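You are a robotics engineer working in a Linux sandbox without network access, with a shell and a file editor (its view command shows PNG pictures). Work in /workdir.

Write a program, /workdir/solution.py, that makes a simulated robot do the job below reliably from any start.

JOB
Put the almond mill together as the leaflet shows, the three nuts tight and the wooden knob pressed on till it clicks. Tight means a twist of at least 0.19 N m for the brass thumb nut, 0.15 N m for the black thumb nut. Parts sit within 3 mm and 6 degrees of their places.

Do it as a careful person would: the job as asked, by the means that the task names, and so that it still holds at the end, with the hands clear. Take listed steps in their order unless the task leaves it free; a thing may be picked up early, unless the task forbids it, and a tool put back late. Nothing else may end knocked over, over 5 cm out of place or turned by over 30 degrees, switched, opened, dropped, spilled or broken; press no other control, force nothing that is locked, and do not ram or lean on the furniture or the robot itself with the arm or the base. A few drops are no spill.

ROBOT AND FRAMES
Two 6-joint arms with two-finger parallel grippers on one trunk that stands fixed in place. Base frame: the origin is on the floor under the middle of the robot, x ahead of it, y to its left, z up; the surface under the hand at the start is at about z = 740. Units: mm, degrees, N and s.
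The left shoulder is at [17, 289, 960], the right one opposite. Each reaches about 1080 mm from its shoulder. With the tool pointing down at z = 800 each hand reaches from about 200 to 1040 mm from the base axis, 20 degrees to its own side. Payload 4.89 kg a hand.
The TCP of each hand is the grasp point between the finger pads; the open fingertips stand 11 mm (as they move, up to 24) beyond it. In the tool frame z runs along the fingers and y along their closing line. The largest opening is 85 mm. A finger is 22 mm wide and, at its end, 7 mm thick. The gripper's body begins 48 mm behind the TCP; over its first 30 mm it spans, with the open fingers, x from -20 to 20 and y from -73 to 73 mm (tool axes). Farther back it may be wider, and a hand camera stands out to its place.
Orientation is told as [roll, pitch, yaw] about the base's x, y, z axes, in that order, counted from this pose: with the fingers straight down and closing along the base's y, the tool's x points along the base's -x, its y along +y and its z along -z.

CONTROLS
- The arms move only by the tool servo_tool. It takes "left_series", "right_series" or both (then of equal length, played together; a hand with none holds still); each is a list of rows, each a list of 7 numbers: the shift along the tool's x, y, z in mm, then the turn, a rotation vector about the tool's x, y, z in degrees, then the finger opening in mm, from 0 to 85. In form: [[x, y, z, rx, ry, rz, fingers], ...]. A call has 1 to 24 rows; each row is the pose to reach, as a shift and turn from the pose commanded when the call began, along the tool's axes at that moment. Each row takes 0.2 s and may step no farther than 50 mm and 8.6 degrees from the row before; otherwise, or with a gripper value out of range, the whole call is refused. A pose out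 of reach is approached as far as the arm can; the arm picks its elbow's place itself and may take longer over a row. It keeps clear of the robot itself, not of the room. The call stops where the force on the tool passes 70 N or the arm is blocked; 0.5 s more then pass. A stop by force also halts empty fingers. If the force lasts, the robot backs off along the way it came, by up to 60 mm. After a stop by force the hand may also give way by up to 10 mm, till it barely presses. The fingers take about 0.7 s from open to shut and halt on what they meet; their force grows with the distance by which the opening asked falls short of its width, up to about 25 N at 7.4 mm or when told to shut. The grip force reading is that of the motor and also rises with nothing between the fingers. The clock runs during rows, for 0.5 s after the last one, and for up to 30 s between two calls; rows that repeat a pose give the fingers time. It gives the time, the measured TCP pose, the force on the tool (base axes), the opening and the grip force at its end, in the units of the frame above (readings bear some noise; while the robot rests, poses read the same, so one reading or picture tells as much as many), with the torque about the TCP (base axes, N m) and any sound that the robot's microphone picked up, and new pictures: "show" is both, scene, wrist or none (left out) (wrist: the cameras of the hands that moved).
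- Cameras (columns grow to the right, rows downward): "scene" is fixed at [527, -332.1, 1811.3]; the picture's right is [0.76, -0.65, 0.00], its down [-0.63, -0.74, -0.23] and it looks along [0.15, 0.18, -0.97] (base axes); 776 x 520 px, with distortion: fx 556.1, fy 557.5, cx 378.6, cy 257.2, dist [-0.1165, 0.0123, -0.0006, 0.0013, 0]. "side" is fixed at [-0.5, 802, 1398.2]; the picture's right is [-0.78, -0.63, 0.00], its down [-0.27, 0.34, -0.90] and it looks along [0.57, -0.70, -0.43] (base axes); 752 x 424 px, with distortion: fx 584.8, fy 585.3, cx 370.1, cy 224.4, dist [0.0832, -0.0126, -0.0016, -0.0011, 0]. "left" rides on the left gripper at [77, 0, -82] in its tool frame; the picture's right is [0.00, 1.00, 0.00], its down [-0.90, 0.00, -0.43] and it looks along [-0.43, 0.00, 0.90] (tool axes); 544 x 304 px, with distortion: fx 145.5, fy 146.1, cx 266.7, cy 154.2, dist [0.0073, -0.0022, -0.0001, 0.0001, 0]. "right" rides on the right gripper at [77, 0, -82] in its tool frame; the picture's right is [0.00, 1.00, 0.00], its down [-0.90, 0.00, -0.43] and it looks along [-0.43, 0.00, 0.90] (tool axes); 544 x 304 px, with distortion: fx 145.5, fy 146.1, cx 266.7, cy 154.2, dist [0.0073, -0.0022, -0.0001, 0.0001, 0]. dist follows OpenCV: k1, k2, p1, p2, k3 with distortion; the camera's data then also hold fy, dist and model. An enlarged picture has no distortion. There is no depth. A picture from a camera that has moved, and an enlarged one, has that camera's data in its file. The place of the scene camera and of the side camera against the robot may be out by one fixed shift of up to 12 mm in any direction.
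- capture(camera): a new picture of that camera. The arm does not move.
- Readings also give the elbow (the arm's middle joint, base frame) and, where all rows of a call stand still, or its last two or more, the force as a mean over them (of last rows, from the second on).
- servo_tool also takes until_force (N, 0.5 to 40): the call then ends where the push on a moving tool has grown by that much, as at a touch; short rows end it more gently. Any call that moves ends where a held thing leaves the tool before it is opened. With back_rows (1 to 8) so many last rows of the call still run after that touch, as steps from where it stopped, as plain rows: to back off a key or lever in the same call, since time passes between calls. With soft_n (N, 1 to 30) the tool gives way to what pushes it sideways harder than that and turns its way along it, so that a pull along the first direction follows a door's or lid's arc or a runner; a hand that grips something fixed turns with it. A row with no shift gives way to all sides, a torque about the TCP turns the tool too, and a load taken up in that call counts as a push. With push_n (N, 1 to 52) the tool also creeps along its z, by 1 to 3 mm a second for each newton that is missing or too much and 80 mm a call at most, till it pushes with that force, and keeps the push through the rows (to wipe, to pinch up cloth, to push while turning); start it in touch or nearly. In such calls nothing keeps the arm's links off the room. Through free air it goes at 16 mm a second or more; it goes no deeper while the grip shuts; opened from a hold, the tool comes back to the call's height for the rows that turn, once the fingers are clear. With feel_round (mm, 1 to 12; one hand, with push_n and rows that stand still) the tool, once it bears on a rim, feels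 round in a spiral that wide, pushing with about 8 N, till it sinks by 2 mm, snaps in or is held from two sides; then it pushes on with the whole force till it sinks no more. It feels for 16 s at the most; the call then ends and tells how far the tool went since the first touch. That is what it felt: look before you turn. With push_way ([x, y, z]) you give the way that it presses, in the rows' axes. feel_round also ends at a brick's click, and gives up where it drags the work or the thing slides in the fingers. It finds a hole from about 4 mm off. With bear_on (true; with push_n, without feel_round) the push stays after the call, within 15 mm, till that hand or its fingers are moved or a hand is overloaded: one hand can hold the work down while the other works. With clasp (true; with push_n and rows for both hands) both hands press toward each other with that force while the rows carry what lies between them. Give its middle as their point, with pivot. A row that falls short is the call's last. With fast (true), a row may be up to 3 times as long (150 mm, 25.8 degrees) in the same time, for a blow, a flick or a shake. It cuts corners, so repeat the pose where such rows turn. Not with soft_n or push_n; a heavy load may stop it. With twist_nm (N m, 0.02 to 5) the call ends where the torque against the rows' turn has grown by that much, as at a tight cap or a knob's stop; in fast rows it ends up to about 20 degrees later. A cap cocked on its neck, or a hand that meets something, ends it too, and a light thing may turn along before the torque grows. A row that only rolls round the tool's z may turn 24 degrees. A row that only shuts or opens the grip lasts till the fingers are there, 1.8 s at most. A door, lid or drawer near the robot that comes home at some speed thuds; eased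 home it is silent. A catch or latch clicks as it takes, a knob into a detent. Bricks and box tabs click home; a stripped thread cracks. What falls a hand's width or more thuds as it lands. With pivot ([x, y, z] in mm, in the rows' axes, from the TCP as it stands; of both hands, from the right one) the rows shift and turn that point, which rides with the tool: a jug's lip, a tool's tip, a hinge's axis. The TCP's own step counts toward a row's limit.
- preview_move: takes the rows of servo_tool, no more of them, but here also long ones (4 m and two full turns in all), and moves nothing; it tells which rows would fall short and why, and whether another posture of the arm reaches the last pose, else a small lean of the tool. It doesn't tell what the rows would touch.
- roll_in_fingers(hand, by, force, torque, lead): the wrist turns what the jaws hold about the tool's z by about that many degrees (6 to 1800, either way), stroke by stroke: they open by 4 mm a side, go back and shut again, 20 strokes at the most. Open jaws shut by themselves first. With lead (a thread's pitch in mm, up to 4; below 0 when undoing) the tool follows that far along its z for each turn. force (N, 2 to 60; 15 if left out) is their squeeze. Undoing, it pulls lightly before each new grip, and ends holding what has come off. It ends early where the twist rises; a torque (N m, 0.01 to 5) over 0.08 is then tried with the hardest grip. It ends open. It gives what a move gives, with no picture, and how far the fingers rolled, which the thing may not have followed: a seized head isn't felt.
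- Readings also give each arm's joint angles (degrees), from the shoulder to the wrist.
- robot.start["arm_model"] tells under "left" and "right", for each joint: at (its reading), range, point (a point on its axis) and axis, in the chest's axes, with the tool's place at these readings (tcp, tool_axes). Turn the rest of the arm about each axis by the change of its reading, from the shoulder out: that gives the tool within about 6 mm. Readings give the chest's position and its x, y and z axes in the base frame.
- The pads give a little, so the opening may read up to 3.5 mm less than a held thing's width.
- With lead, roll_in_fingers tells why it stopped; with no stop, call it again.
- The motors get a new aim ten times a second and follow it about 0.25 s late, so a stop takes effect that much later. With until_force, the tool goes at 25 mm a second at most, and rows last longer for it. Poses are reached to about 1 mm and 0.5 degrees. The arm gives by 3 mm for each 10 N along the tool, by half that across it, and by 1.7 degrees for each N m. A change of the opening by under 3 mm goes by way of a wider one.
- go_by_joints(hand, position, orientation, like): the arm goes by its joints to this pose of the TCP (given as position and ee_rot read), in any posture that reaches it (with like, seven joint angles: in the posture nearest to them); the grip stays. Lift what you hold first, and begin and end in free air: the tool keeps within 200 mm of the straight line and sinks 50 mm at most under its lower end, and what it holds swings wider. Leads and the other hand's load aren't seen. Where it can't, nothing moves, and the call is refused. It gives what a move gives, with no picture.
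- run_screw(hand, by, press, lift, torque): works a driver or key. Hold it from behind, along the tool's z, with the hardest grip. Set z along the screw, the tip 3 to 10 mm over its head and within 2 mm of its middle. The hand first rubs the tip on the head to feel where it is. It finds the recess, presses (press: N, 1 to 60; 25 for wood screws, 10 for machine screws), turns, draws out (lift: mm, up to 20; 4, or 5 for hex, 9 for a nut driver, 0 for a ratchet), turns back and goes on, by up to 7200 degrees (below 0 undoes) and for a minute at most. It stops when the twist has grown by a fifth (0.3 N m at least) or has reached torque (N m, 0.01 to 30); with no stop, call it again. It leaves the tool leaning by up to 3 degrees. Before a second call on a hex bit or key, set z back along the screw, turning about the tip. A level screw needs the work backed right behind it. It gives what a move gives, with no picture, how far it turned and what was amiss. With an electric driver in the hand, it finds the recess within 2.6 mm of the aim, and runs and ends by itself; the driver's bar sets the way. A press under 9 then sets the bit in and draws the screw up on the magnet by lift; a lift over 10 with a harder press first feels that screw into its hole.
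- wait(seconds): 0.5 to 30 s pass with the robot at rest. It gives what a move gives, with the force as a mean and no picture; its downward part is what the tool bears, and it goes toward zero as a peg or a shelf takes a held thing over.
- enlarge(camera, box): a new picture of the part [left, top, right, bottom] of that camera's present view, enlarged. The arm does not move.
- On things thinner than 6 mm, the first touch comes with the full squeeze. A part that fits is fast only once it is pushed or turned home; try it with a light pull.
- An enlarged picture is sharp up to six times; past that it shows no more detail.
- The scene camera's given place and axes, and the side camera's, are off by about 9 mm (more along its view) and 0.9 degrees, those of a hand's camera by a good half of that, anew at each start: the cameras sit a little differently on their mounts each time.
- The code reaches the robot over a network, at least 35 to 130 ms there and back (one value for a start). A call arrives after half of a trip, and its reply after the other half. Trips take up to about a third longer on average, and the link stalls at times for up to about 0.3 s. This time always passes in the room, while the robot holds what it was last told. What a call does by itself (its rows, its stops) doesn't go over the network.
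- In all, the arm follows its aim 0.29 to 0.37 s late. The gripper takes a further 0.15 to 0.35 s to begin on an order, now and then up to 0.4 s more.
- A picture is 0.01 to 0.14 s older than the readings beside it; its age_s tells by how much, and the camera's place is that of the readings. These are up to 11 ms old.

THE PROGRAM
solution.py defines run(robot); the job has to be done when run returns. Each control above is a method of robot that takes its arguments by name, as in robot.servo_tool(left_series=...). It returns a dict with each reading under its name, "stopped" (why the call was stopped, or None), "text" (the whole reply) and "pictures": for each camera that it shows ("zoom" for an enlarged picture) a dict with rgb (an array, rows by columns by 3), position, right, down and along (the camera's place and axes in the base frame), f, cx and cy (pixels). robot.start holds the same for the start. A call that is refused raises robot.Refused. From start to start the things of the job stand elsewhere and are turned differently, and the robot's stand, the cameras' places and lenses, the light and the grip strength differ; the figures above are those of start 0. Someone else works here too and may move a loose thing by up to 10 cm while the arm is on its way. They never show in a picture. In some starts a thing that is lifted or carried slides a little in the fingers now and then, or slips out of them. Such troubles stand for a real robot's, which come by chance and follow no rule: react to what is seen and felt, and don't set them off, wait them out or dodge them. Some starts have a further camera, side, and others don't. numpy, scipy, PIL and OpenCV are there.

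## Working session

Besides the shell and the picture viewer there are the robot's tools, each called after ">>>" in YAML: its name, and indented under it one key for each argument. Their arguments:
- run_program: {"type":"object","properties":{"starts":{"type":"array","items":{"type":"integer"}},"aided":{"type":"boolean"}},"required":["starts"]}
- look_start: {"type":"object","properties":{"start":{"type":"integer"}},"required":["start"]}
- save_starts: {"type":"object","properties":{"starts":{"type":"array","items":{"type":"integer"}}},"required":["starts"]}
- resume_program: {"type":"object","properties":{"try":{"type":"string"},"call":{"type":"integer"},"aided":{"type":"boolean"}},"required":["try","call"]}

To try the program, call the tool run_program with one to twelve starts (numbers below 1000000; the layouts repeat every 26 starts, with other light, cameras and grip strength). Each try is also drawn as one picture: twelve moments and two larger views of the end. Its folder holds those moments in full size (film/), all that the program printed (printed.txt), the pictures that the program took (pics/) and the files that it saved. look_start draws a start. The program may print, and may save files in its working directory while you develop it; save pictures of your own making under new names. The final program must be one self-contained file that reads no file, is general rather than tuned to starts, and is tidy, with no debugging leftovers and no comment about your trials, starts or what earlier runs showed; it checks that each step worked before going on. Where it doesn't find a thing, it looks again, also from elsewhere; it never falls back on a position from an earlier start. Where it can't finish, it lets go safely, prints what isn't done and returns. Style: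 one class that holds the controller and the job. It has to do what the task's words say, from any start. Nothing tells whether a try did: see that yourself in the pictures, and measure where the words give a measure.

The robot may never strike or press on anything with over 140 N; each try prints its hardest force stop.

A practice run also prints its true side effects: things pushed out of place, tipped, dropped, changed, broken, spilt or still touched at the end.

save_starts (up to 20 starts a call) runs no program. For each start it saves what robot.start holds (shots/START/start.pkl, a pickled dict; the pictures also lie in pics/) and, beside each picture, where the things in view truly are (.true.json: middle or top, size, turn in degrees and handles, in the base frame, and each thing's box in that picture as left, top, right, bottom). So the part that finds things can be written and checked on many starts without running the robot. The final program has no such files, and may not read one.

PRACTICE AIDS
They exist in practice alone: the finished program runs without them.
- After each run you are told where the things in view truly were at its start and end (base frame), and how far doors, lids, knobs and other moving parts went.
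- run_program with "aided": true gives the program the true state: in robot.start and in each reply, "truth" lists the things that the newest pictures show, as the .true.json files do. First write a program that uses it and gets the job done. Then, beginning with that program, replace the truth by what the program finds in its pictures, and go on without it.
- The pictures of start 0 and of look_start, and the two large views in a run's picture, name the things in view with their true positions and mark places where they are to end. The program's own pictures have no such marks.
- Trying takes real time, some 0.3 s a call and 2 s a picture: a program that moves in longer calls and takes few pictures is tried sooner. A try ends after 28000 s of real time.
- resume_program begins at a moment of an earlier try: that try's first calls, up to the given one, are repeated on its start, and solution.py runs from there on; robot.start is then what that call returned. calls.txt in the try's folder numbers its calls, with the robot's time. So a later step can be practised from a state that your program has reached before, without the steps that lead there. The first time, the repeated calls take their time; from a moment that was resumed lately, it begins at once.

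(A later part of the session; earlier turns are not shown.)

>>> run_program:
  starts: [94,53,87,88,64,91,70,120]
  aided: true

```text
start 94: the program ran to its end; ended at 471 s after 235 calls; force stops 0; side effects: none; picture: runs/030_start94/film.png
truly, at the start (base frame, mm): mill body middle [778.0, -56.0, 821.0], turned 92.0 degrees; flour drawer middle [653.0, -139.0, 760.0], turned -179.0 degrees; bronze bush middle [784.0, 70.0, 748.0], turned 104.0 degrees; mill spindle middle [745.0, 101.0, 816.0], turned -102.0 degrees; grinding cone middle [637.0, 10.0, 751.0], turned -14.0 degrees; grinding ring middle [546.0, 127.0, 755.0], turned -78.0 degrees; mill hopper middle [679.0, -280.0, 766.0], turned 111.0 degrees; mill bridge middle [523.0, -452.0, 744.0], turned -74.0 degrees; bronze bush middle [780.0, 267.0, 748.0], turned -65.0 degrees; red collar middle [857.0, -278.0, 746.0], turned -116.0 degrees; mill crank middle [482.0, -134.0, 752.0], turned 158.0 degrees; brass thumb nut middle [832.0, -462.0, 747.0], turned 112.0 degrees; brass thumb nut middle [589.0, -464.0, 747.0], turned 167.0 degrees; black thumb nut middle [475.0, -203.0, 749.0], turned 145.0 degrees; wooden knob middle [690.0, -434.0, 759.0], turned -51.0 degrees; parts block middle [755.0, 150.0, 750.0], turned -102.0 degrees
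truly, at the end (base frame, mm): mill body middle [686.0, -59.0, 821.0], turned 91.0 degrees; flour drawer middle [703.0, -58.0, 768.0], turned 91.0 degrees; bronze bush middle [686.0, -58.0, 796.0], turned 75.0 degrees; mill spindle middle [595.0, -32.0, 779.0], turned -113.0 degrees; grinding cone middle [632.0, 204.0, 751.0], turned -3.0 degrees; grinding ring middle [546.0, 127.0, 755.0], turned -78.0 degrees; mill hopper middle [679.0, -280.0, 766.0], turned 111.0 degrees; mill bridge middle [523.0, -452.0, 744.0], turned -74.0 degrees; bronze bush middle [780.0, 267.0, 748.0], turned -65.0 degrees; red collar middle [857.0, -278.0, 746.0], turned -116.0 degrees; mill crank middle [482.0, -134.0, 752.0], turned 158.0 degrees; brass thumb nut middle [832.0, -462.0, 747.0], turned 112.0 degrees; brass thumb nut middle [589.0, -464.0, 747.0], turned 167.0 degrees; black thumb nut middle [475.0, -203.0, 749.0], turned 145.0 degrees; wooden knob middle [690.0, -434.0, 759.0], turned -51.0 degrees; slide valve middle [595.0, 564.0, 754.0], turned -90.0 degrees
survey ['mill body'] []
Trouble with the drawer: the grinding cone left the fingers
  at 54 fit_drawer/slide_drawer_in/make_room_for/slide_mill/set_aside/put_down/travel/play/check_load
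survey [] []
Trouble with the spindle: the mill spindle left the fingers
  at 150 <lambda>/stack/lower_onto/bring/hold_over/travel/play/check_load
survey ['mill spindle'] []
  left on mill mill spindle [-1.93  0.21  0.01 -0.23 -0.32 44.25] 0.15 262 1.1666666666666665
Trouble with the spindle: no mill spindle is in sight
  at 208 <lambda>/stack/lower_onto/bring/loose/search_for
survey ['mill spindle'] []
  left on mill mill spindle [-0.97  1.1  12.51 -0.05 -0.19 59.63] 0.22 291 0.9476744186046512
Trouble with the spindle: the mill spindle is not where it was
  at 235 <lambda>/stack/lower_onto/bring/fetch/free_up/set_aside/take/find_loose
calls 235 clock 471

start 53: the program ran to its end; ended at 975 s after 574 calls; force stops 0; side effects: none; picture: runs/030_start53/film.png
truly, at the start (base frame, mm): mill body middle [655.0, -170.0, 821.0], turned -90.0 degrees; flour drawer middle [511.0, -51.0, 760.0], turned 120.0 degrees; bronze bush middle [690.0, 179.0, 748.0], turned -34.0 degrees; mill spindle middle [669.0, 1.0, 816.0], turned -115.0 degrees; grinding cone middle [787.0, 73.0, 751.0], turned -175.0 degrees; grinding ring middle [412.0, 72.0, 755.0], turned -133.0 degrees; mill hopper middle [659.0, -320.0, 766.0], turned -76.0 degrees; mill bridge middle [474.0, -350.0, 744.0], turned 49.0 degrees; bronze bush middle [769.0, -194.0, 748.0], turned 82.0 degrees; red collar middle [590.0, -557.0, 746.0], turned -4.0 degrees; mill crank middle [532.0, -201.0, 752.0], turned 38.0 degrees; brass thumb nut middle [739.0, -386.0, 747.0], turned 20.0 degrees; brass thumb nut middle [651.0, -505.0, 747.0], turned 97.0 degrees; black thumb nut middle [561.0, 87.0, 749.0], turned 130.0 degrees; wooden knob middle [753.0, -540.0, 759.0], turned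 87.0 degrees; parts block middle [690.0, 46.0, 750.0], turned -115.0 degrees
truly, at the end (base frame, mm): mill body middle [655.0, -169.0, 821.0], turned -90.0 degrees; flour drawer middle [638.0, -169.0, 768.0], turned -90.0 degrees; bronze bush middle [654.0, -171.0, 892.0], turned -74.0 degrees; mill spindle middle [654.0, -170.0, 861.0], turned -41.0 degrees; grinding cone middle [655.0, -169.0, 820.0], turned 139.0 degrees; grinding ring middle [654.0, -169.0, 811.0], turned -162.0 degrees; mill hopper middle [654.0, -169.0, 844.0], turned -15.0 degrees; mill bridge middle [655.0, -170.0, 888.0], turned 90.0 degrees; bronze bush middle [655.0, -169.0, 796.0], turned 100.0 degrees; red collar middle [654.0, -171.0, 907.0], turned 32.0 degrees; mill crank middle [632.0, -203.0, 925.0], turned -125.0 degrees; brass thumb nut middle [655.0, -231.0, 899.0], turned 29.0 degrees; brass thumb nut middle [655.0, -107.0, 899.0], turned 123.0 degrees; black thumb nut middle [653.0, -172.0, 931.0], turned 96.0 degrees; wooden knob middle [610.0, -235.0, 939.0], turned 112.0 degrees; slide valve middle [545.0, 464.0, 754.0], turned -90.0 degrees
survey ['mill body'] []
Trouble with the hopper: the mill hopper is not where it was
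  at 194 <lambda>/stack/lower_onto/bring/fetch/take/find_loose
survey [] []
The mill is put together.
calls 574 clock 975

start 87: the program ran to its end; ended at 1056 s after 599 calls; force stops 0; side effects: none; picture: runs/030_start87/film.png
truly, at the start (base frame, mm): mill body middle [708.0, -72.0, 821.0], turned -76.0 degrees; flour drawer middle [495.0, 147.0, 760.0], turned -171.0 degrees; bronze bush middle [537.0, 31.0, 748.0], turned 140.0 degrees; mill spindle middle [631.0, 79.0, 816.0], turned -85.0 degrees; grinding cone middle [505.0, -150.0, 751.0], turned 169.0 degrees; grinding ring middle [374.0, -48.0, 755.0], turned 148.0 degrees; mill hopper middle [741.0, -256.0, 766.0], turned -171.0 degrees; mill bridge middle [831.0, -394.0, 744.0], turned -30.0 degrees; bronze bush middle [792.0, 300.0, 748.0], turned 34.0 degrees; red collar middle [591.0, -5.0, 746.0], turned -141.0 degrees; mill crank middle [526.0, -60.0, 752.0], turned 84.0 degrees; brass thumb nut middle [706.0, -480.0, 747.0], turned -173.0 degrees; brass thumb nut middle [634.0, -407.0, 747.0], turned -75.0 degrees; black thumb nut middle [567.0, -319.0, 749.0], turned -62.0 degrees; wooden knob middle [591.0, -195.0, 759.0], turned 175.0 degrees; parts block middle [626.0, 129.0, 750.0], turned -85.0 degrees
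truly, at the end (base frame, mm): mill body middle [708.0, -73.0, 821.0], turned -76.0 degrees; flour drawer middle [692.0, -78.0, 768.0], turned -76.0 degrees; bronze bush middle [708.0, -72.0, 796.0], turned 104.0 degrees; mill spindle middle [707.0, -73.0, 861.0], turned -29.0 degrees; grinding cone middle [708.0, -72.0, 820.0], turned -120.0 degrees; grinding ring middle [707.0, -73.0, 811.0], turned -30.0 degrees; mill hopper middle [707.0, -73.0, 844.0], turned -97.0 degrees; mill bridge middle [708.0, -72.0, 888.0], turned -76.0 degrees; bronze bush middle [707.0, -73.0, 892.0], turned -1.0 degrees; red collar middle [707.0, -73.0, 907.0], turned -159.0 degrees; mill crank middle [693.0, -109.0, 925.0], turned -112.0 degrees; brass thumb nut middle [693.0, -13.0, 899.0], turned -132.0 degrees; brass thumb nut middle [723.0, -133.0, 899.0], turned -52.0 degrees; black thumb nut middle [707.0, -74.0, 931.0], turned -12.0 degrees; wooden knob middle [678.0, -145.0, 940.0], turned -177.0 degrees
survey ['mill body'] []
  slid flour drawer 44 [-3.01 -0.1   2.88  0.01 -4.22 -0.29] 0.53 0.64
  slid flour drawer 56 [ 2.12  0.01 -3.82  0.03  5.99  0.09] 0.52 0.64
Trouble with the ring: the fingers did not get hold of the grinding ring
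  at 176 <lambda>/stack/lower_onto/bring/fetch/take/close_on
survey [] []
The mill is put together.
calls 599 clock 1056

start 88: the program ran to its end; ended at 1156 s after 634 calls; force stops 0; side effects: none; picture: runs/030_start88/film.png
truly, at the start (base frame, mm): mill body middle [705.0, -70.0, 821.0], turned -90.0 degrees; flour drawer middle [642.0, 295.0, 760.0], turned 113.0 degrees; bronze bush middle [851.0, 166.0, 748.0], turned -172.0 degrees; mill spindle middle [769.0, 137.0, 816.0], turned -84.0 degrees; grinding cone middle [654.0, 55.0, 751.0], turned 101.0 degrees; grinding ring middle [506.0, -53.0, 755.0], turned -97.0 degrees; mill hopper middle [744.0, -241.0, 766.0], turned 146.0 degrees; mill bridge middle [416.0, -238.0, 744.0], turned 92.0 degrees; bronze bush middle [752.0, 86.0, 748.0], turned -54.0 degrees; red collar middle [650.0, -401.0, 746.0], turned 86.0 degrees; mill crank middle [651.0, -311.0, 752.0], turned 88.0 degrees; brass thumb nut middle [666.0, -465.0, 747.0], turned 27.0 degrees; brass thumb nut middle [828.0, -46.0, 747.0], turned -152.0 degrees; black thumb nut middle [591.0, -81.0, 749.0], turned -104.0 degrees; wooden knob middle [586.0, -228.0, 759.0], turned -86.0 degrees; parts block middle [764.0, 187.0, 750.0], turned -84.0 degrees
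truly, at the end (base frame, mm): mill body middle [705.0, -70.0, 821.0], turned -90.0 degrees; flour drawer middle [689.0, -70.0, 768.0], turned -90.0 degrees; bronze bush middle [706.0, -69.0, 796.0], turned 167.0 degrees; mill spindle middle [705.0, -69.0, 861.0], turned -40.0 degrees; grinding cone middle [706.0, -69.0, 820.0], turned -129.0 degrees; grinding ring middle [705.0, -69.0, 811.0], turned -82.0 degrees; mill hopper middle [706.0, -70.0, 844.0], turned -139.0 degrees; mill bridge middle [706.0, -69.0, 888.0], turned 90.0 degrees; bronze bush middle [705.0, -70.0, 892.0], turned -75.0 degrees; red collar middle [705.0, -70.0, 907.0], turned 124.0 degrees; mill crank middle [683.0, -102.0, 925.0], turned -124.0 degrees; brass thumb nut middle [705.0, -8.0, 899.0], turned 31.0 degrees; brass thumb nut middle [705.0, -132.0, 899.0], turned -171.0 degrees; black thumb nut middle [705.0, -70.0, 931.0], turned -123.0 degrees; wooden knob middle [662.0, -133.0, 940.0], turned -75.0 degrees
survey ['mill body'] []
  slid grinding cone 169 [ 0.69  0.02 -1.37 -0.03  4.12 -0.01] 0.63 0.82
Trouble with the first brass nut: the brass thumb nut left the fingers
  at 271 <lambda>/fit_brass_nut/bring/hold_over/travel/play/check_load
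survey [] []
Trouble with the second brass nut: the brass thumb nut is not where it was
  at 357 <lambda>/fit_brass_nut/bring/fetch/take/find_loose
survey [] []
The mill is put together.
calls 634 clock 1156

start 64: the program ran to its end; ended at 1049 s after 589 calls; force stops 0; side effects: none; picture: runs/030_start64/film.png
truly, at the start (base frame, mm): mill body middle [773.0, -59.0, 821.0], turned -76.0 degrees; flour drawer middle [514.0, 38.0, 760.0], turned 63.0 degrees; bronze bush middle [699.0, 257.0, 748.0], turned -170.0 degrees; mill spindle middle [771.0, 108.0, 816.0], turned -99.0 degrees; grinding cone middle [660.0, 95.0, 751.0], turned 163.0 degrees; grinding ring middle [524.0, 241.0, 755.0], turned 106.0 degrees; mill hopper middle [815.0, -227.0, 766.0], turned 134.0 degrees; mill bridge middle [708.0, -253.0, 744.0], turned -95.0 degrees; bronze bush middle [610.0, 235.0, 748.0], turned -97.0 degrees; red collar middle [599.0, -341.0, 746.0], turned -48.0 degrees; mill crank middle [587.0, -201.0, 752.0], turned 88.0 degrees; brass thumb nut middle [491.0, -432.0, 747.0], turned -158.0 degrees; brass thumb nut middle [653.0, -405.0, 747.0], turned -114.0 degrees; black thumb nut middle [589.0, -64.0, 749.0], turned -90.0 degrees; wooden knob middle [862.0, -348.0, 759.0], turned 33.0 degrees; parts block middle [779.0, 158.0, 750.0], turned -99.0 degrees
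truly, at the end (base frame, mm): mill body middle [774.0, -59.0, 821.0], turned -76.0 degrees; flour drawer middle [757.0, -63.0, 768.0], turned -76.0 degrees; bronze bush middle [774.0, -58.0, 796.0], turned -157.0 degrees; mill spindle middle [773.0, -59.0, 861.0], turned -29.0 degrees; grinding cone middle [774.0, -58.0, 820.0], turned -120.0 degrees; grinding ring middle [773.0, -59.0, 811.0], turned -59.0 degrees; mill hopper middle [773.0, -60.0, 844.0], turned -151.0 degrees; mill bridge middle [773.0, -59.0, 888.0], turned -76.0 degrees; bronze bush middle [773.0, -60.0, 892.0], turned -125.0 degrees; red collar middle [773.0, -60.0, 907.0], turned -62.0 degrees; mill crank middle [759.0, -96.0, 925.0], turned -112.0 degrees; brass thumb nut middle [759.0, 1.0, 899.0], turned -129.0 degrees; brass thumb nut middle [789.0, -119.0, 899.0], turned -87.0 degrees; black thumb nut middle [773.0, -61.0, 931.0], turned -114.0 degrees; wooden knob middle [744.0, -132.0, 940.0], turned -111.0 degrees
survey ['mill body'] []
  slid flour drawer 40 [-2.42 -0.12  2.95  0.02 -2.98 -0.26] 0.55 0.61
  slid flour drawer 43 [ 1.5   0.03 -3.07  0.02  3.74  0.12] 0.54 0.76
Trouble with the second brass nut: the brass thumb nut is not where it was
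  at 297 <lambda>/fit_brass_nut/bring/fetch/take/find_loose
survey [] []
Trouble with the knob: the wooden knob left the fingers
  at 542 fit_knob/bring/hold_over/travel/play/check_load
survey [] []
The mill is put together.
calls 589 clock 1049

start 91: the program ran to its end; ended at 990 s after 580 calls; force stops 0; side effects: none; picture: runs/030_start91/film.png
truly, at the start (base frame, mm): mill body middle [691.0, -156.0, 821.0], turned -99.0 degrees; flour drawer middle [459.0, -301.0, 760.0], turned -5.0 degrees; bronze bush middle [722.0, 209.0, 748.0], turned -170.0 degrees; mill spindle middle [720.0, 15.0, 816.0], turned -89.0 degrees; grinding cone middle [531.0, -176.0, 751.0], turned 97.0 degrees; grinding ring middle [821.0, 65.0, 755.0], turned -49.0 degrees; mill hopper middle [779.0, -392.0, 766.0], turned -158.0 degrees; mill bridge middle [687.0, -461.0, 744.0], turned -92.0 degrees; bronze bush middle [523.0, 21.0, 748.0], turned 30.0 degrees; red collar middle [893.0, -462.0, 746.0], turned 1.0 degrees; mill crank middle [626.0, -332.0, 752.0], turned -107.0 degrees; brass thumb nut middle [674.0, -596.0, 747.0], turned -46.0 degrees; brass thumb nut middle [411.0, -427.0, 747.0], turned -81.0 degrees; black thumb nut middle [800.0, -232.0, 749.0], turned 100.0 degrees; wooden knob middle [745.0, -478.0, 759.0], turned 11.0 degrees; parts block middle [719.0, 65.0, 750.0], turned -89.0 degrees
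truly, at the end (base frame, mm): mill body middle [691.0, -156.0, 821.0], turned -99.0 degrees; flour drawer middle [674.0, -153.0, 768.0], turned -99.0 degrees; bronze bush middle [690.0, -158.0, 892.0], turned 160.0 degrees; mill spindle middle [690.0, -157.0, 861.0], turned -51.0 degrees; grinding cone middle [691.0, -156.0, 820.0], turned 128.0 degrees; grinding ring middle [690.0, -156.0, 811.0], turned 44.0 degrees; mill hopper middle [690.0, -157.0, 844.0], turned -108.0 degrees; mill bridge middle [691.0, -157.0, 888.0], turned -99.0 degrees; bronze bush middle [691.0, -156.0, 796.0], turned 66.0 degrees; red collar middle [690.0, -158.0, 907.0], turned 16.0 degrees; mill crank middle [663.0, -186.0, 925.0], turned -134.0 degrees; brass thumb nut middle [700.0, -95.0, 899.0], turned -12.0 degrees; brass thumb nut middle [681.0, -218.0, 899.0], turned -66.0 degrees; black thumb nut middle [689.0, -159.0, 931.0], turned 110.0 degrees; wooden knob middle [636.0, -213.0, 940.0], turned 28.0 degrees
survey ['mill body'] []
The mill is put together.
calls 580 clock 990

start 70: the program ran to its end; ended at 1124 s after 696 calls; force stops 0; side effects: none; picture: runs/030_start70/film.png
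truly, at the start (base frame, mm): mill body middle [662.0, -60.0, 821.0], turned -90.0 degrees; flour drawer middle [529.0, 165.0, 760.0], turned -7.0 degrees; bronze bush middle [798.0, 262.0, 748.0], turned -117.0 degrees; mill spindle middle [777.0, 99.0, 816.0], turned -80.0 degrees; grinding cone middle [729.0, -181.0, 751.0], turned -92.0 degrees; grinding ring middle [667.0, 277.0, 755.0], turned 163.0 degrees; mill hopper middle [776.0, -439.0, 766.0], turned -97.0 degrees; mill bridge middle [683.0, -295.0, 744.0], turned 168.0 degrees; bronze bush middle [622.0, 204.0, 748.0], turned 85.0 degrees; red collar middle [641.0, -214.0, 746.0], turned -131.0 degrees; mill crank middle [550.0, -462.0, 752.0], turned -54.0 degrees; brass thumb nut middle [555.0, -230.0, 747.0], turned 90.0 degrees; brass thumb nut middle [679.0, -490.0, 747.0], turned 45.0 degrees; black thumb nut middle [494.0, -126.0, 749.0], turned -125.0 degrees; wooden knob middle [540.0, 4.0, 759.0], turned -23.0 degrees; parts block middle [768.0, 149.0, 750.0], turned -80.0 degrees
truly, at the end (base frame, mm): mill body middle [662.0, -60.0, 821.0], turned -90.0 degrees; flour drawer middle [645.0, -60.0, 768.0], turned -90.0 degrees; bronze bush middle [662.0, -61.0, 892.0], turned -164.0 degrees; mill spindle middle [662.0, -61.0, 861.0], turned -41.0 degrees; grinding cone middle [663.0, -60.0, 820.0], turned -42.0 degrees; grinding ring middle [661.0, -59.0, 811.0], turned 133.0 degrees; mill hopper middle [661.0, -59.0, 844.0], turned -80.0 degrees; mill bridge middle [663.0, -61.0, 888.0], turned -89.0 degrees; bronze bush middle [663.0, -59.0, 796.0], turned 49.0 degrees; red collar middle [662.0, -61.0, 907.0], turned -90.0 degrees; mill crank middle [640.0, -94.0, 925.0], turned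 -124.0 degrees; brass thumb nut middle [662.0, -122.0, 899.0], turned 99.0 degrees; brass thumb nut middle [662.0, 2.0, 899.0], turned 72.0 degrees; black thumb nut middle [662.0, -62.0, 931.0], turned -129.0 degrees; wooden knob middle [619.0, -126.0, 940.0], turned -28.0 degrees
survey ['mill body'] []
Trouble with the drawer: the flour drawer met something
  at 86 fit_drawer/shut_drawer/press_home/advance
survey ['flour drawer'] []
  left on mill flour drawer [-11.49   0.98  -0.05   0.71  -0.96  -0.74] 0.72 167 0.42543859649122806
Trouble with the hopper: the mill hopper is not where it was
  at 226 <lambda>/stack/lower_onto/bring/fetch/take/find_loose
survey [] []
Trouble with the crank: the mill crank does not reach its seat
  at 530 fit_crank/lower_onto/press_home
survey [] []
The mill is put together.
calls 696 clock 1124

start 120: the program ran to its end; ended at 325 s after 99 calls; force stops 0; side effects: none; picture: runs/030_start120/film.png
truly, at the start (base frame, mm): mill body middle [778.0, -56.0, 821.0], turned 92.0 degrees; flour drawer middle [653.0, -139.0, 760.0], turned -179.0 degrees; bronze bush middle [784.0, 70.0, 748.0], turned 104.0 degrees; mill spindle middle [745.0, 101.0, 816.0], turned -102.0 degrees; grinding cone middle [637.0, 10.0, 751.0], turned -14.0 degrees; grinding ring middle [546.0, 127.0, 755.0], turned -78.0 degrees; mill hopper middle [679.0, -280.0, 766.0], turned 111.0 degrees; mill bridge middle [523.0, -452.0, 744.0], turned -74.0 degrees; bronze bush middle [780.0, 267.0, 748.0], turned -65.0 degrees; red collar middle [857.0, -278.0, 746.0], turned -116.0 degrees; mill crank middle [482.0, -134.0, 752.0], turned 158.0 degrees; brass thumb nut middle [832.0, -462.0, 747.0], turned 112.0 degrees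; brass thumb nut middle [589.0, -464.0, 747.0], turned 167.0 degrees; black thumb nut middle [475.0, -203.0, 749.0], turned 145.0 degrees; wooden knob middle [690.0, -434.0, 759.0], turned -51.0 degrees; parts block middle [755.0, 150.0, 750.0], turned -102.0 degrees
truly, at the end (base frame, mm): mill body middle [682.0, -58.0, 821.0], turned 91.0 degrees; flour drawer middle [576.0, -39.0, 760.0], turned 175.0 degrees; bronze bush middle [784.0, 70.0, 748.0], turned 104.0 degrees; mill spindle middle [745.0, 101.0, 816.0], turned -102.0 degrees; grinding cone middle [630.0, 225.0, 751.0], turned 2.0 degrees; grinding ring middle [546.0, 127.0, 755.0], turned -78.0 degrees; mill hopper middle [679.0, -280.0, 766.0], turned 111.0 degrees; mill bridge middle [523.0, -452.0, 744.0], turned -74.0 degrees; bronze bush middle [780.0, 267.0, 748.0], turned -65.0 degrees; red collar middle [857.0, -278.0, 746.0], turned -116.0 degrees; mill crank middle [482.0, -134.0, 752.0], turned 158.0 degrees; brass thumb nut middle [832.0, -462.0, 747.0], turned 112.0 degrees; brass thumb nut middle [589.0, -464.0, 747.0], turned 167.0 degrees; black thumb nut middle [475.0, -203.0, 749.0], turned 145.0 degrees; wooden knob middle [690.0, -434.0, 759.0], turned -51.0 degrees; parts block middle [755.0, 150.0, 750.0], turned -102.0 degrees
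survey ['mill body'] []
Trouble with the drawer: the flour drawer is not where it was
  at 75 fit_drawer/slide_drawer_in/fetch/take/find_loose
survey [] []
Trouble with the drawer: no way to move the flour drawer
  at 87 fit_drawer/slide_drawer_in/fetch/free_up/set_aside
survey [] []
Trouble with the drawer: no way to move the flour drawer
  at 99 fit_drawer/slide_drawer_in/fetch/free_up/set_aside
calls 99 clock 324
```

```bash
cd /workdir/dev; ls ../runs/030_start94/film ../runs/030_start120/film | head -40
```

```text
../runs/030_start120/film:
00_0s.png
01_38s.png
02_54s.png
03_76s.png
04_91s.png
05_123s.png
06_145s.png
07_163s.png
08_187s.png
09_237s.png
10_294s.png
11_325s.png

../runs/030_start94/film:
00_0s.png
01_47s.png
02_67s.png
03_90s.png
04_122s.png
05_151s.png
06_189s.png
07_249s.png
08_277s.png
09_328s.png
10_380s.png
11_471s.png
```

View /workdir/runs/030_start94/film.png

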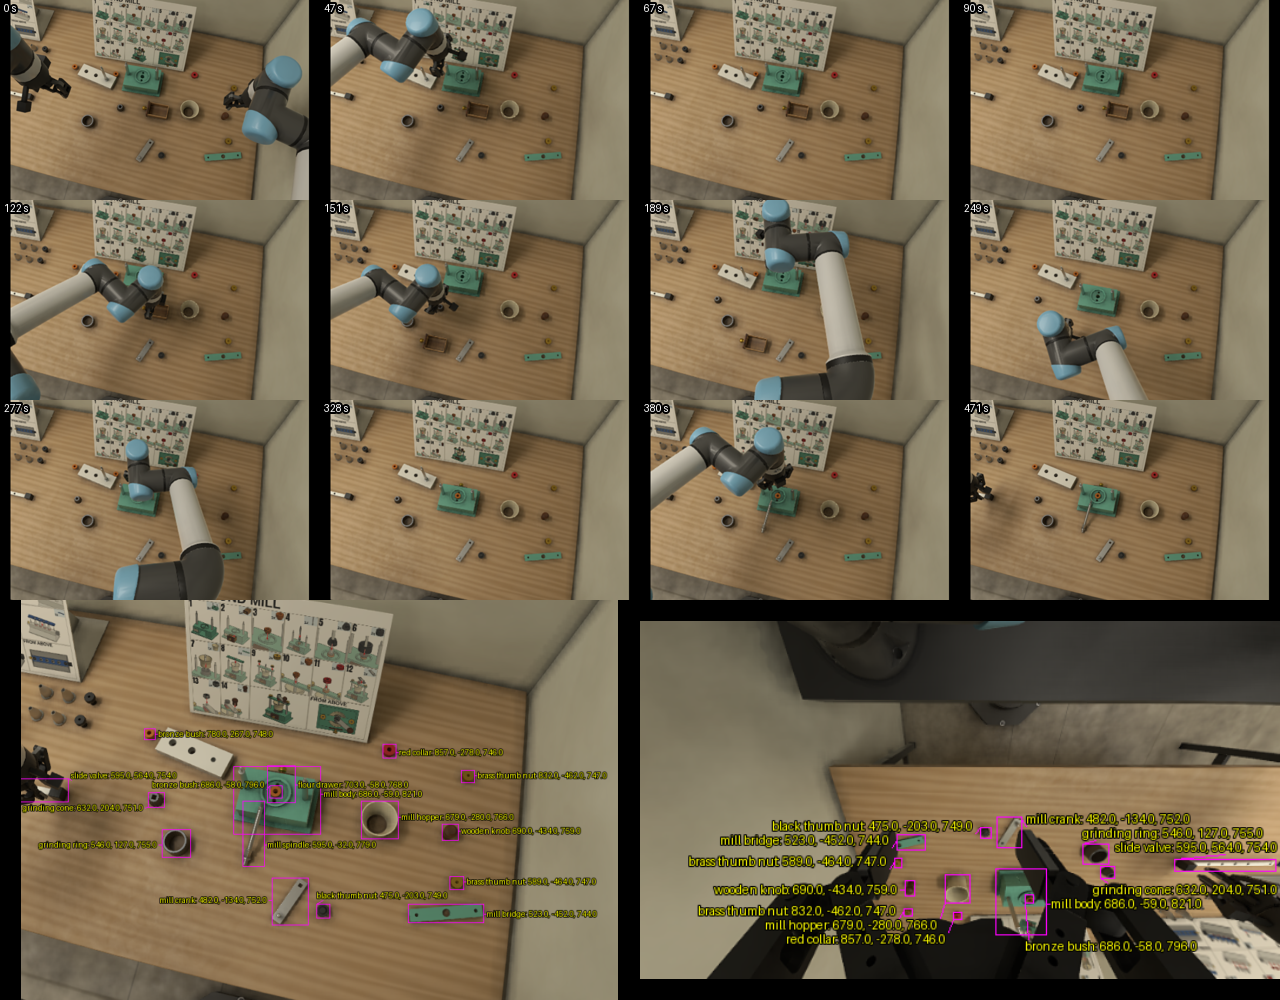

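View /workdir/runs/030_start120/film.png

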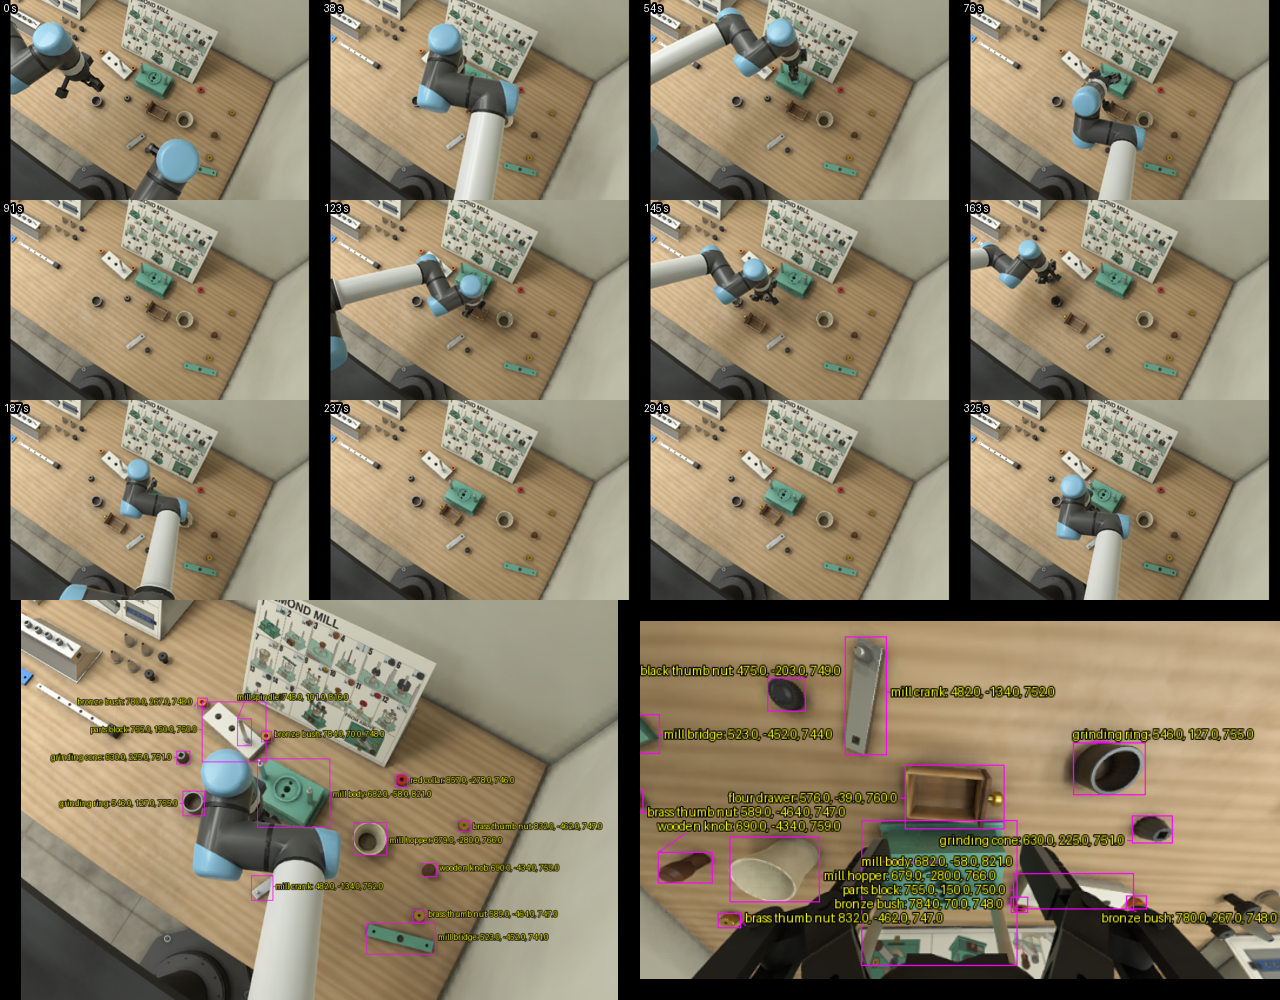

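```bash
cd /workdir/runs; sed -n '/^5[0-9] /,$p' 030_start120/log.txt | grep -v "  fit\|chart_bench" | cut -c1-210 | tail -50
```

```text
50 t156 er_in/make_room_for/slide_mill/set_aside/take/close_on/touch  {'until_force': 8} L [636.9, 10.9, 765.1] [-0.1, -0.1, 72.4] F[0.2, -0.1, -0.9] T[-0.01, 0.01, -0.02] w44.1  
51 t158 make_room_for/slide_mill/set_aside/take/close_on/set_fingers   L [636.9, 10.9, 765.2] [-0.1, -0.1, 72.0] F[0.1, 0.1, 0.5] T[-0.04, 0.02, -0.04] w31.7  
52 t160 awer/slide_drawer_in/make_room_for/slide_mill/set_aside/take   L [636.5, 10.5, 800.5] [-0.1, -0.1, 72.0] F[-0.1, -0.9, -0.7] T[0.03, -0.02, 0.01] w31.7  
53 t160 r_in/make_room_for/slide_mill/set_aside/take/check_hold/look enlarge    
  hold grinding cone [ 0.05  0.02  0.   -0.    0.05 -0.81] 0.7 [ 1.33  0.06 -1.35 -0.02  1.12 -1.08] 0.7 T[-0.38 -0.98  0.7 ] yaw 4 tilt 0
54 t162 drawer_in/make_room_for/slide_mill/set_aside/put_down/travel   L [629.2, 226.9, 810.2] [0.1, 0.0, 89.2] F[-0.4, -0.5, -0.1] T[0.01, 0.0, 0.0] w31.7  
55 t162 /make_room_for/slide_mill/set_aside/put_down/check_hold/look enlarge    
  hold grinding cone [ 0.07  0.02  0.01 -0.    0.06 -0.92] 0.7 [-0.59  0.07  0.5  -0.03  1.95 -1.24] 0.72 T[-0.14 -0.26 -0.  ] yaw 3 tilt 0
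56 t163 /slide_drawer_in/make_room_for/slide_mill/set_aside/put_down   L [629.6, 224.4, 772.1] [0.1, -0.1, 88.6] F[-0.4, 0.0, -0.1] T[-0.05, -0.03, 0.01] w31.7  
57 t164 _drawer_in/make_room_for/slide_mill/set_aside/put_down/touch  {'until_force': 4} L [630.2, 226.3, 764.9] [-0.3, -0.3, 88.2] F[-0.1, 0.0, 1.8] T[0.01, 0.03, -0.01] w31.7  
58 t166 ke_room_for/slide_mill/set_aside/put_down/let_go/set_fingers   L [630.2, 226.3, 764.2] [-0.3, -0.3, 88.2] F[1.5, -0.1, -0.6] T[0.01, 0.02, -0.02] w38.8  
59 t167 drawer_in/make_room_for/slide_mill/set_aside/put_down/let_go   L [629.8, 226.0, 813.7] [-0.3, -0.3, 88.2] F[-0.4, -0.6, 0.4] T[0.03, -0.01, 0.0] w38.8  
60 t171 _drawer/slide_drawer_in/make_room_for/slide_mill/park/travel   L [272.2, 290.3, 1061.7] [-0.2, 0.0, -0.2] F[-0.7, -0.9, -0.2] T[-0.03, -0.04, -0.02] w38.8  
61 t174 fit_drawer/slide_drawer_in/make_room_for/slide_mill/travel   R [779.6, -55.1, 943.9] [0.1, 0.3, 66.8] F[-0.9, 0.1, 1.8] T[-0.02, 0.02, -0.01] w76.3  
62 t174 awer/slide_drawer_in/make_room_for/slide_mill/find_mill/look enlarge    
63 t175 fit_drawer/slide_drawer_in/make_room_for/slide_mill/close_on   R [779.1, -57.2, 921.5] [-0.3, -0.3, 67.2] F[0.2, -0.2, -0.4] T[0.02, 0.01, -0.01] w76.3  
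64 t180 awer/slide_drawer_in/make_room_for/slide_mill/close_on/touch  {'until_force': 8} R [775.3, -57.7, 814.4] [0.0, 0.1, 67.2] F[0.3, 0.6, 0.4] T[-0.01, -0.02, -0.01] w76.3  
65 t183 lide_drawer_in/make_room_for/slide_mill/close_on/set_fingers   R [777.5, -58.7, 815.9] [-0.1, 0.0, 67.2] F[8.9, -0.5, -1.0] T[-0.06, -0.44, -0.12] w64.0  
66 t187 fit_drawer/slide_drawer_in/make_room_for/slide_mill/touch  {'until_force': 35} R [680.4, -61.6, 816.0] [-0.5, -0.1, 66.8] F[13.1, -1.2, 0.4] T[-0.16, -0.56, -0.19] w64.0  
67 t189 /slide_drawer_in/make_room_for/slide_mill/let_go/set_fingers   R [680.3, -61.6, 816.1] [-0.5, -0.1, 66.8] F[-0.8, 0.3, -1.0] T[0.03, 0.02, 0.0] w70.8  
68 t191 fit_drawer/slide_drawer_in/make_room_for/slide_mill/let_go   R [677.4, -60.8, 945.1] [0.2, -0.1, 66.8] F[-0.4, -0.2, -0.1] T[0.03, 0.03, 0.0] w70.8  
69 t194 er/slide_drawer_in/make_room_for/slide_mill/find_body/travel   R [681.9, -60.3, 1060.0] [0.0, 0.2, 0.2] F[-0.2, 1.0, 0.8] T[0.01, 0.0, 0.0] w85.1  
70 t194 awer/slide_drawer_in/make_room_for/slide_mill/find_body/look enlarge    
71 t196 er/slide_drawer_in/make_room_for/slide_mill/find_body/travel   R [681.0, -60.2, 1020.5] [-0.3, -0.2, 0.2] F[-0.4, 0.6, 0.7] T[0.0, 0.0, -0.02] w85.1  
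72 t196 _drawer_in/make_room_for/slide_mill/find_body/find_mill/look enlarge    
73 t200 ide_drawer_in/make_room_for/slide_mill/find_body/park/travel   R [269.9, -287.7, 1060.3] [0.2, 0.1, -0.3] F[-0.5, 0.4, 0.5] T[-0.02, -0.02, 0.01] w85.1  
74 t205 fit_drawer/slide_drawer_in/fetch/take/travel   R [505.0, 15.4, 831.4] [0.0, -0.1, 90.2] F[0.2, 0.1, 0.5] T[0.01, -0.01, 0.02] w67.2  
75 t205 fit_drawer/slide_drawer_in/fetch/take/find_loose/look enlarge    
  at 75 fit_drawer/slide_drawer_in/fetch/take/find_loose
76 t237 withdraw/park/travel   R [266.7, -291.1, 1056.7] [0.2, -0.3, 0.0] F[-0.3, 0.4, -0.1] T[0.05, 0.02, 0.02] w67.2  
survey [] []
86 t261 fit_drawer/slide_drawer_in/fetch/free_up/inspect/travel   R [577.6, -37.8, 867.7] [-0.5, 0.3, 0.0] F[0.2, -0.4, -1.6] T[0.0, 0.01, 0.0] w85.2  
87 t261 drawer/slide_drawer_in/fetch/free_up/inspect/find_loose/look enlarge    
  at 87 fit_drawer/slide_drawer_in/fetch/free_up/set_aside
88 t294 withdraw/park/travel   R [270.3, -289.7, 1060.0] [0.4, -0.5, 0.0] F[-0.8, -0.3, 0.2] T[0.03, -0.02, 0.03] w85.2  
survey [] []
98 t324 fit_drawer/slide_drawer_in/fetch/free_up/inspect/travel   R [573.3, -39.6, 868.2] [-0.4, 0.4, 0.0] F[0.4, 0.7, 0.5] T[0.04, 0.01, -0.01] w85.2  
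99 t324 drawer/slide_drawer_in/fetch/free_up/inspect/find_loose/look enlarge    
  at 99 fit_drawer/slide_drawer_in/fetch/free_up/set_aside
```

```bash
cd /workdir/runs; sed -n '/^14[0-9] /,$p' 030_start94/log.txt | grep -v "chart_bench" | cut -c1-210 | tail -70
```

```text
  fit 164.4 best/<genexpr> sup 0.15 n 262 [-0.11 -0.01  0.01 -0.33 -0.21 -0.75] -> [684.63 -57.39 789.61] 7.6
  fit 164.5 best/<genexpr> sup 0.13 n 264 [-0.14  0.03  0.01 -0.15  0.26  0.07] -> [684.6  -59.49 789.6 ] 23.5
  fit 164.6 best/<genexpr> sup 0.13 n 254 [ 0.03 -0.03 -0.   -0.12  0.28 -0.12] -> [684.78 -59.46 789.59] 38.3
  fit 164.7 best/<genexpr> sup 0.11 n 286 [-0.13 -0.24  0.02  0.38  0.43  0.2 ] -> [685.89 -60.28 791.49] -36.4
  fit 164.8 best/<genexpr> sup 0.11 n 281 [ 0.14 -0.21  0.01 -0.08 -0.16 -0.12] -> [687.59 -60.41 792.73] -21.7
  fit 164.9 best/<genexpr> sup 0.15 n 280 [ 0.39 -0.22  0.    0.86 -0.01 -0.23] -> [687.9  -60.43 791.47] -6.8
  fit 164.10 best/<genexpr> sup 0.13 n 281 [-0.11  0.05  0.    0.04  0.11  0.13] -> [684.63 -57.33 793.97] 8.5
  fit 164.11 best/<genexpr> sup 0.14 n 283 [-0.31 -0.16  0.02  0.2  -0.12 -0.14] -> [684.51 -57.63 793.37] 23.3
  fit 164.12 best/<genexpr> sup 0.16 n 273 [-0.2   0.35  0.01 -0.18 -0.03  0.12] -> [684.36 -57.21 793.36] 38.5
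  fit 164.13 best/<genexpr> sup 0.13 n 291 [-0.44 -0.22  0.01 -0.24 -0.31  0.16] -> [685.66 -57.98 800.86] -36.4
  fit 164.14 best/<genexpr> sup 0.15 n 286 [-0.2   0.01  0.01  0.02  0.06  0.07] -> [687.36 -57.98 805.85] -21.5
  fit 164.15 best/<genexpr> sup 0.18 n 287 [-0.15  0.29 -0.01  0.01  0.23  0.06] -> [687.43 -57.75 807.71] -6.5
  fit 164.16 best/<genexpr> sup 0.19 n 286 [ 0.06 -0.08 -0.   -0.13 -0.12 -0.04] -> [684.81 -57.43 803.34] 8.4
  fit 164.17 best/<genexpr> sup 0.17 n 290 [-0.1  -0.12  0.01 -0.07 -0.14 -0.2 ] -> [685.4  -57.51 801.48] 23.2
  fit 164.18 best/<genexpr> sup 0.11 n 276 [-0.29  0.07  0.01  0.03 -0.17  0.18] -> [686.57 -57.49 799.61] 38.6
  fit 164.19 left_on_mill/support_needed sup 0.92 n 48 [-0.02  0.03  0.   -0.  ] -> [686.12 -58.73 740.1 ] 91.4
  left on mill mill spindle [-1.93  0.21  0.01 -0.23 -0.32 44.25] 0.15 262 1.1666666666666665
  fit 164.20 left_on_mill/support_needed sup 0.92 n 48 [-0.02  0.03  0.   -0.  ] -> [686.12 -58.73 740.1 ] 91.4
165 t386 <lambda>/stack/lower_onto/bring/loose/search_for/park/travel   L [269.7, 290.4, 1058.9] [-0.2, -0.1, 0.3] F[0.1, 0.4, 0.1] T[0.01, 0.0, -0.02] w40.0  
166 t389 <lambda>/stack/lower_onto/bring/loose/search_for/travel   R [598.1, -220.2, 1099.1] [-0.1, 0.0, 0.1] F[0.0, -1.0, 0.5] T[-0.02, 0.03, 0.01] w85.0  
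176 t395 <lambda>/stack/lower_onto/bring/loose/search_for/park/travel   R [269.7, -290.5, 1059.5] [-0.2, 0.0, 0.1] F[-0.2, -0.1, -0.1] T[-0.03, 0.0, 0.02] w85.0  
177 t399 <lambda>/stack/lower_onto/bring/loose/search_for/travel   L [598.7, 129.3, 1100.5] [-0.1, -0.4, 0.1] F[-0.2, -0.7, 0.6] T[0.0, -0.01, -0.02] w85.4  
187 t405 <lambda>/stack/lower_onto/bring/loose/search_for/park/travel   L [271.9, 290.9, 1062.7] [0.1, 0.0, 0.1] F[0.3, -0.2, 0.6] T[0.0, -0.03, -0.01] w85.4  
188 t408 <lambda>/stack/lower_onto/bring/loose/search_for/travel   R [680.6, -314.6, 1101.1] [0.4, -0.1, -0.4] F[-0.2, 0.5, -0.4] T[0.01, 0.0, 0.0] w85.0  
198 t414 <lambda>/stack/lower_onto/bring/loose/search_for/park/travel   R [270.2, -292.3, 1059.8] [-0.2, 0.1, 0.1] F[0.6, 0.9, -0.2] T[0.01, 0.02, -0.02] w85.0  
199 t417 <lambda>/stack/lower_onto/bring/loose/search_for/travel   L [727.8, 217.9, 1097.4] [0.1, 0.2, 0.1] F[-0.1, 0.2, -0.1] T[0.04, 0.02, -0.01] w85.4  
  at 208 <lambda>/stack/lower_onto/bring/loose/search_for
209 t423 withdraw/park/travel   L [271.1, 294.9, 1059.8] [-0.2, -0.2, -0.4] F[0.1, -0.1, 0.3] T[-0.04, -0.02, 0.0] w85.4  
survey ['mill spindle'] []
219 t451 <lambda>/stack/left_on_mill/look_over/travel   L [686.5, -60.4, 932.9] [-0.3, -0.1, -138.5] F[0.2, 0.5, 0.3] T[-0.01, 0.01, 0.02] w39.9  
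220 t451 <lambda>/stack/left_on_mill/look_over/find_mill/look enlarge    
  fit 220.1 look_over/find_mill sup 0.83 n 983 [-0.01  0.03  0.    0.  ] -> [686.13 -58.73 740.1 ] 91.4
  fit 220.2 look_over/find_mill sup 0.84 n 983 [ 0.74  0.06 -0.    0.67] -> [686.08 -58.7  740.1 ] 91.4
221 t451 <lambda>/stack/left_on_mill/look enlarge    
  fit 221.1 best/<genexpr> sup 0.14 n 267 [-0.13  0.13 -0.01 -0.55 -0.19  0.21] -> [686.8  -59.94 789.59] -36.4
  fit 221.2 best/<genexpr> sup 0.11 n 261 [ 0.04 -0.13  0.01  0.69 -0.12 -0.1 ] -> [685.41 -60.27 789.61] -21.7
  fit 221.3 best/<genexpr> sup 0.14 n 263 [ 0.15 -0.26  0.    0.24  0.14 -0.24] -> [687.65 -60.4  789.6 ] -6.8
  fit 221.4 best/<genexpr> sup 0.14 n 262 [-0.08 -0.03  0.   -0.1  -0.19 -0.22] -> [684.65 -57.37 789.6 ] 8.2
  fit 221.5 best/<genexpr> sup 0.13 n 266 [-0.02  0.01  0.    0.   -0.06 -0.09] -> [684.7  -58.03 789.6 ] 23.3
  fit 221.6 best/<genexpr> sup 0.12 n 252 [-0.06  0.16  0.    0.08  0.06  0.25] -> [686.67 -60.04 789.6 ] 38.7
  fit 221.7 best/<genexpr> sup 0.12 n 286 [ 0.   -0.24  0.01 -0.01  0.22  0.04] -> [685.98 -59.62 792.73] -36.6
  fit 221.8 best/<genexpr> sup 0.12 n 281 [ 0.18 -0.12  0.    0.14  0.05 -0.1 ] -> [687.65 -60.31 791.47] -21.7
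  fit 221.9 best/<genexpr> sup 0.15 n 282 [ 0.18 -0.27  0.    0.41  0.26 -0.21] -> [687.68 -60.42 789.6 ] -6.8
  fit 221.10 best/<genexpr> sup 0.16 n 281 [-0.14  0.06  0.    0.06  0.07 -0.02] -> [684.58 -57.29 791.47] 8.4
  fit 221.11 best/<genexpr> sup 0.16 n 286 [-0.28 -0.02  0.01  0.02  0.13 -0.17] -> [684.47 -58.16 791.48] 23.2
  fit 221.12 best/<genexpr> sup 0.14 n 270 [ 0.13  0.2  -0.    0.06  0.02  0.18] -> [684.7  -57.1  791.47] 38.6
  fit 221.13 best/<genexpr> sup 0.15 n 291 [-0.15 -0.31  0.01 -0.06 -0.14  0.07] -> [687.22 -57.49 803.98] -36.5
  fit 221.14 best/<genexpr> sup 0.17 n 286 [-0.24  0.1  -0.    0.11  0.21  0.16] -> [687.34 -58.54 804.59] -21.4
  fit 221.15 best/<genexpr> sup 0.17 n 288 [-0.1  -0.15  0.02 -0.02 -0.01 -0.05] -> [686.71 -58.16 802.74] -6.6
  fit 221.16 best/<genexpr> sup 0.19 n 287 [-0.03 -0.    0.01  0.11 -0.15 -0.  ] -> [685.39 -57.34 801.48] 8.4
  fit 221.17 best/<genexpr> sup 0.22 n 291 [-0.09  0.07  0.01 -0.13 -0.13 -0.37] -> [686.02 -57.3  802.11] 23.0
  fit 221.18 best/<genexpr> sup 0.20 n 274 [-0.05  0.05  0.   -0.13 -0.09  0.12] -> [686.05 -57.32 802.1 ] 38.5
  fit 221.19 left_on_mill/support_needed sup 0.70 n 43 [ 0.08  0.05 -0.    0.  ] -> [686.21 -58.68 740.09] 91.4
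  left on mill mill spindle [-0.97  1.1  12.51 -0.05 -0.19 59.63] 0.22 291 0.9476744186046512
  fit 221.20 left_on_mill/support_needed sup 0.70 n 43 [ 0.08  0.05 -0.    0.  ] -> [686.21 -58.68 740.09] 91.4
222 t457 <lambda>/stack/lower_onto/bring/loose/search_for/park/travel   L [270.9, 290.3, 1057.9] [-0.4, -0.3, 0.1] F[0.5, 0.8, 0.8] T[0.04, 0.04, 0.05] w39.9  
223 t460 <lambda>/stack/lower_onto/bring/loose/search_for/travel   R [599.6, -218.8, 1101.6] [-0.2, 0.2, 0.1] F[-0.6, 0.4, 0.5] T[-0.02, 0.03, 0.01] w85.0  
233 t468 ck/lower_onto/bring/fetch/free_up/set_aside/take/park/travel   R [267.9, -290.1, 1058.0] [0.2, -0.5, 0.1] F[-0.2, -0.1, -0.9] T[0.06, 0.02, -0.06] w85.0  
234 t471 >/stack/lower_onto/bring/fetch/free_up/set_aside/take/travel   L [587.1, 431.6, 812.4] [0.4, -2.9, 85.0] F[0.2, -0.3, 1.1] T[-0.03, 0.02, -0.02] w22.0  
235 t471 ower_onto/bring/fetch/free_up/set_aside/take/find_loose/look enlarge    
  fit 235.1 find_loose/fit_on_level sup 0.43 n 221 [-0.63 -0.07 -0.    0.31] -> [583.51 550.39 751.26] 88.2
  fit 235.2 find_loose/fit_on_level sup 0.40 n 315 [-0.35  0.02  0.    0.19] -> [594.65 545.76 751.27] 86.2
  fit 235.3 find_loose/fit_on_level sup 0.34 n 188 [-0.21  0.66  0.   -0.21] -> [599.31 406.95 751.27] -100.8
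  fit 235.4 find_loose/fit_on_level sup 0.35 n 245 [-0.02  0.31  0.    0.1 ] -> [577.03 427.42 751.27] -93.4
  fit 235.5 find_loose/fit_leaning sup 0.35 n 130 [ 1.05  0.04  0.01 -0.27  0.22  0.26] -> [573.18 434.64 782.58] -75.2
  fit 235.6 find_loose/fit_leaning sup 0.00 n 27 [0. 0. 0. 0. 0. 0.] -> [556.26 445.06 790.36] -72.0
  fit 235.7 find_loose/fit_leaning sup 0.00 n 46 [0. 0. 0. 0. 0. 0.] -> [565.2  425.24 780.2 ] -44.9
  fit 235.8 find_loose/fit_leaning sup 0.00 n 32 [0. 0. 0. 0. 0. 0.] -> [556.11 443.49 786.85] -70.7
  fit 235.9 find_loose/fit_leaning sup 0.00 n 0 [0. 0. 0. 0. 0. 0.] -> [561.78 442.98 783.43] -90.7
  at 235 <lambda>/stack/lower_onto/bring/fetch/free_up/set_aside/take/find_loose
```

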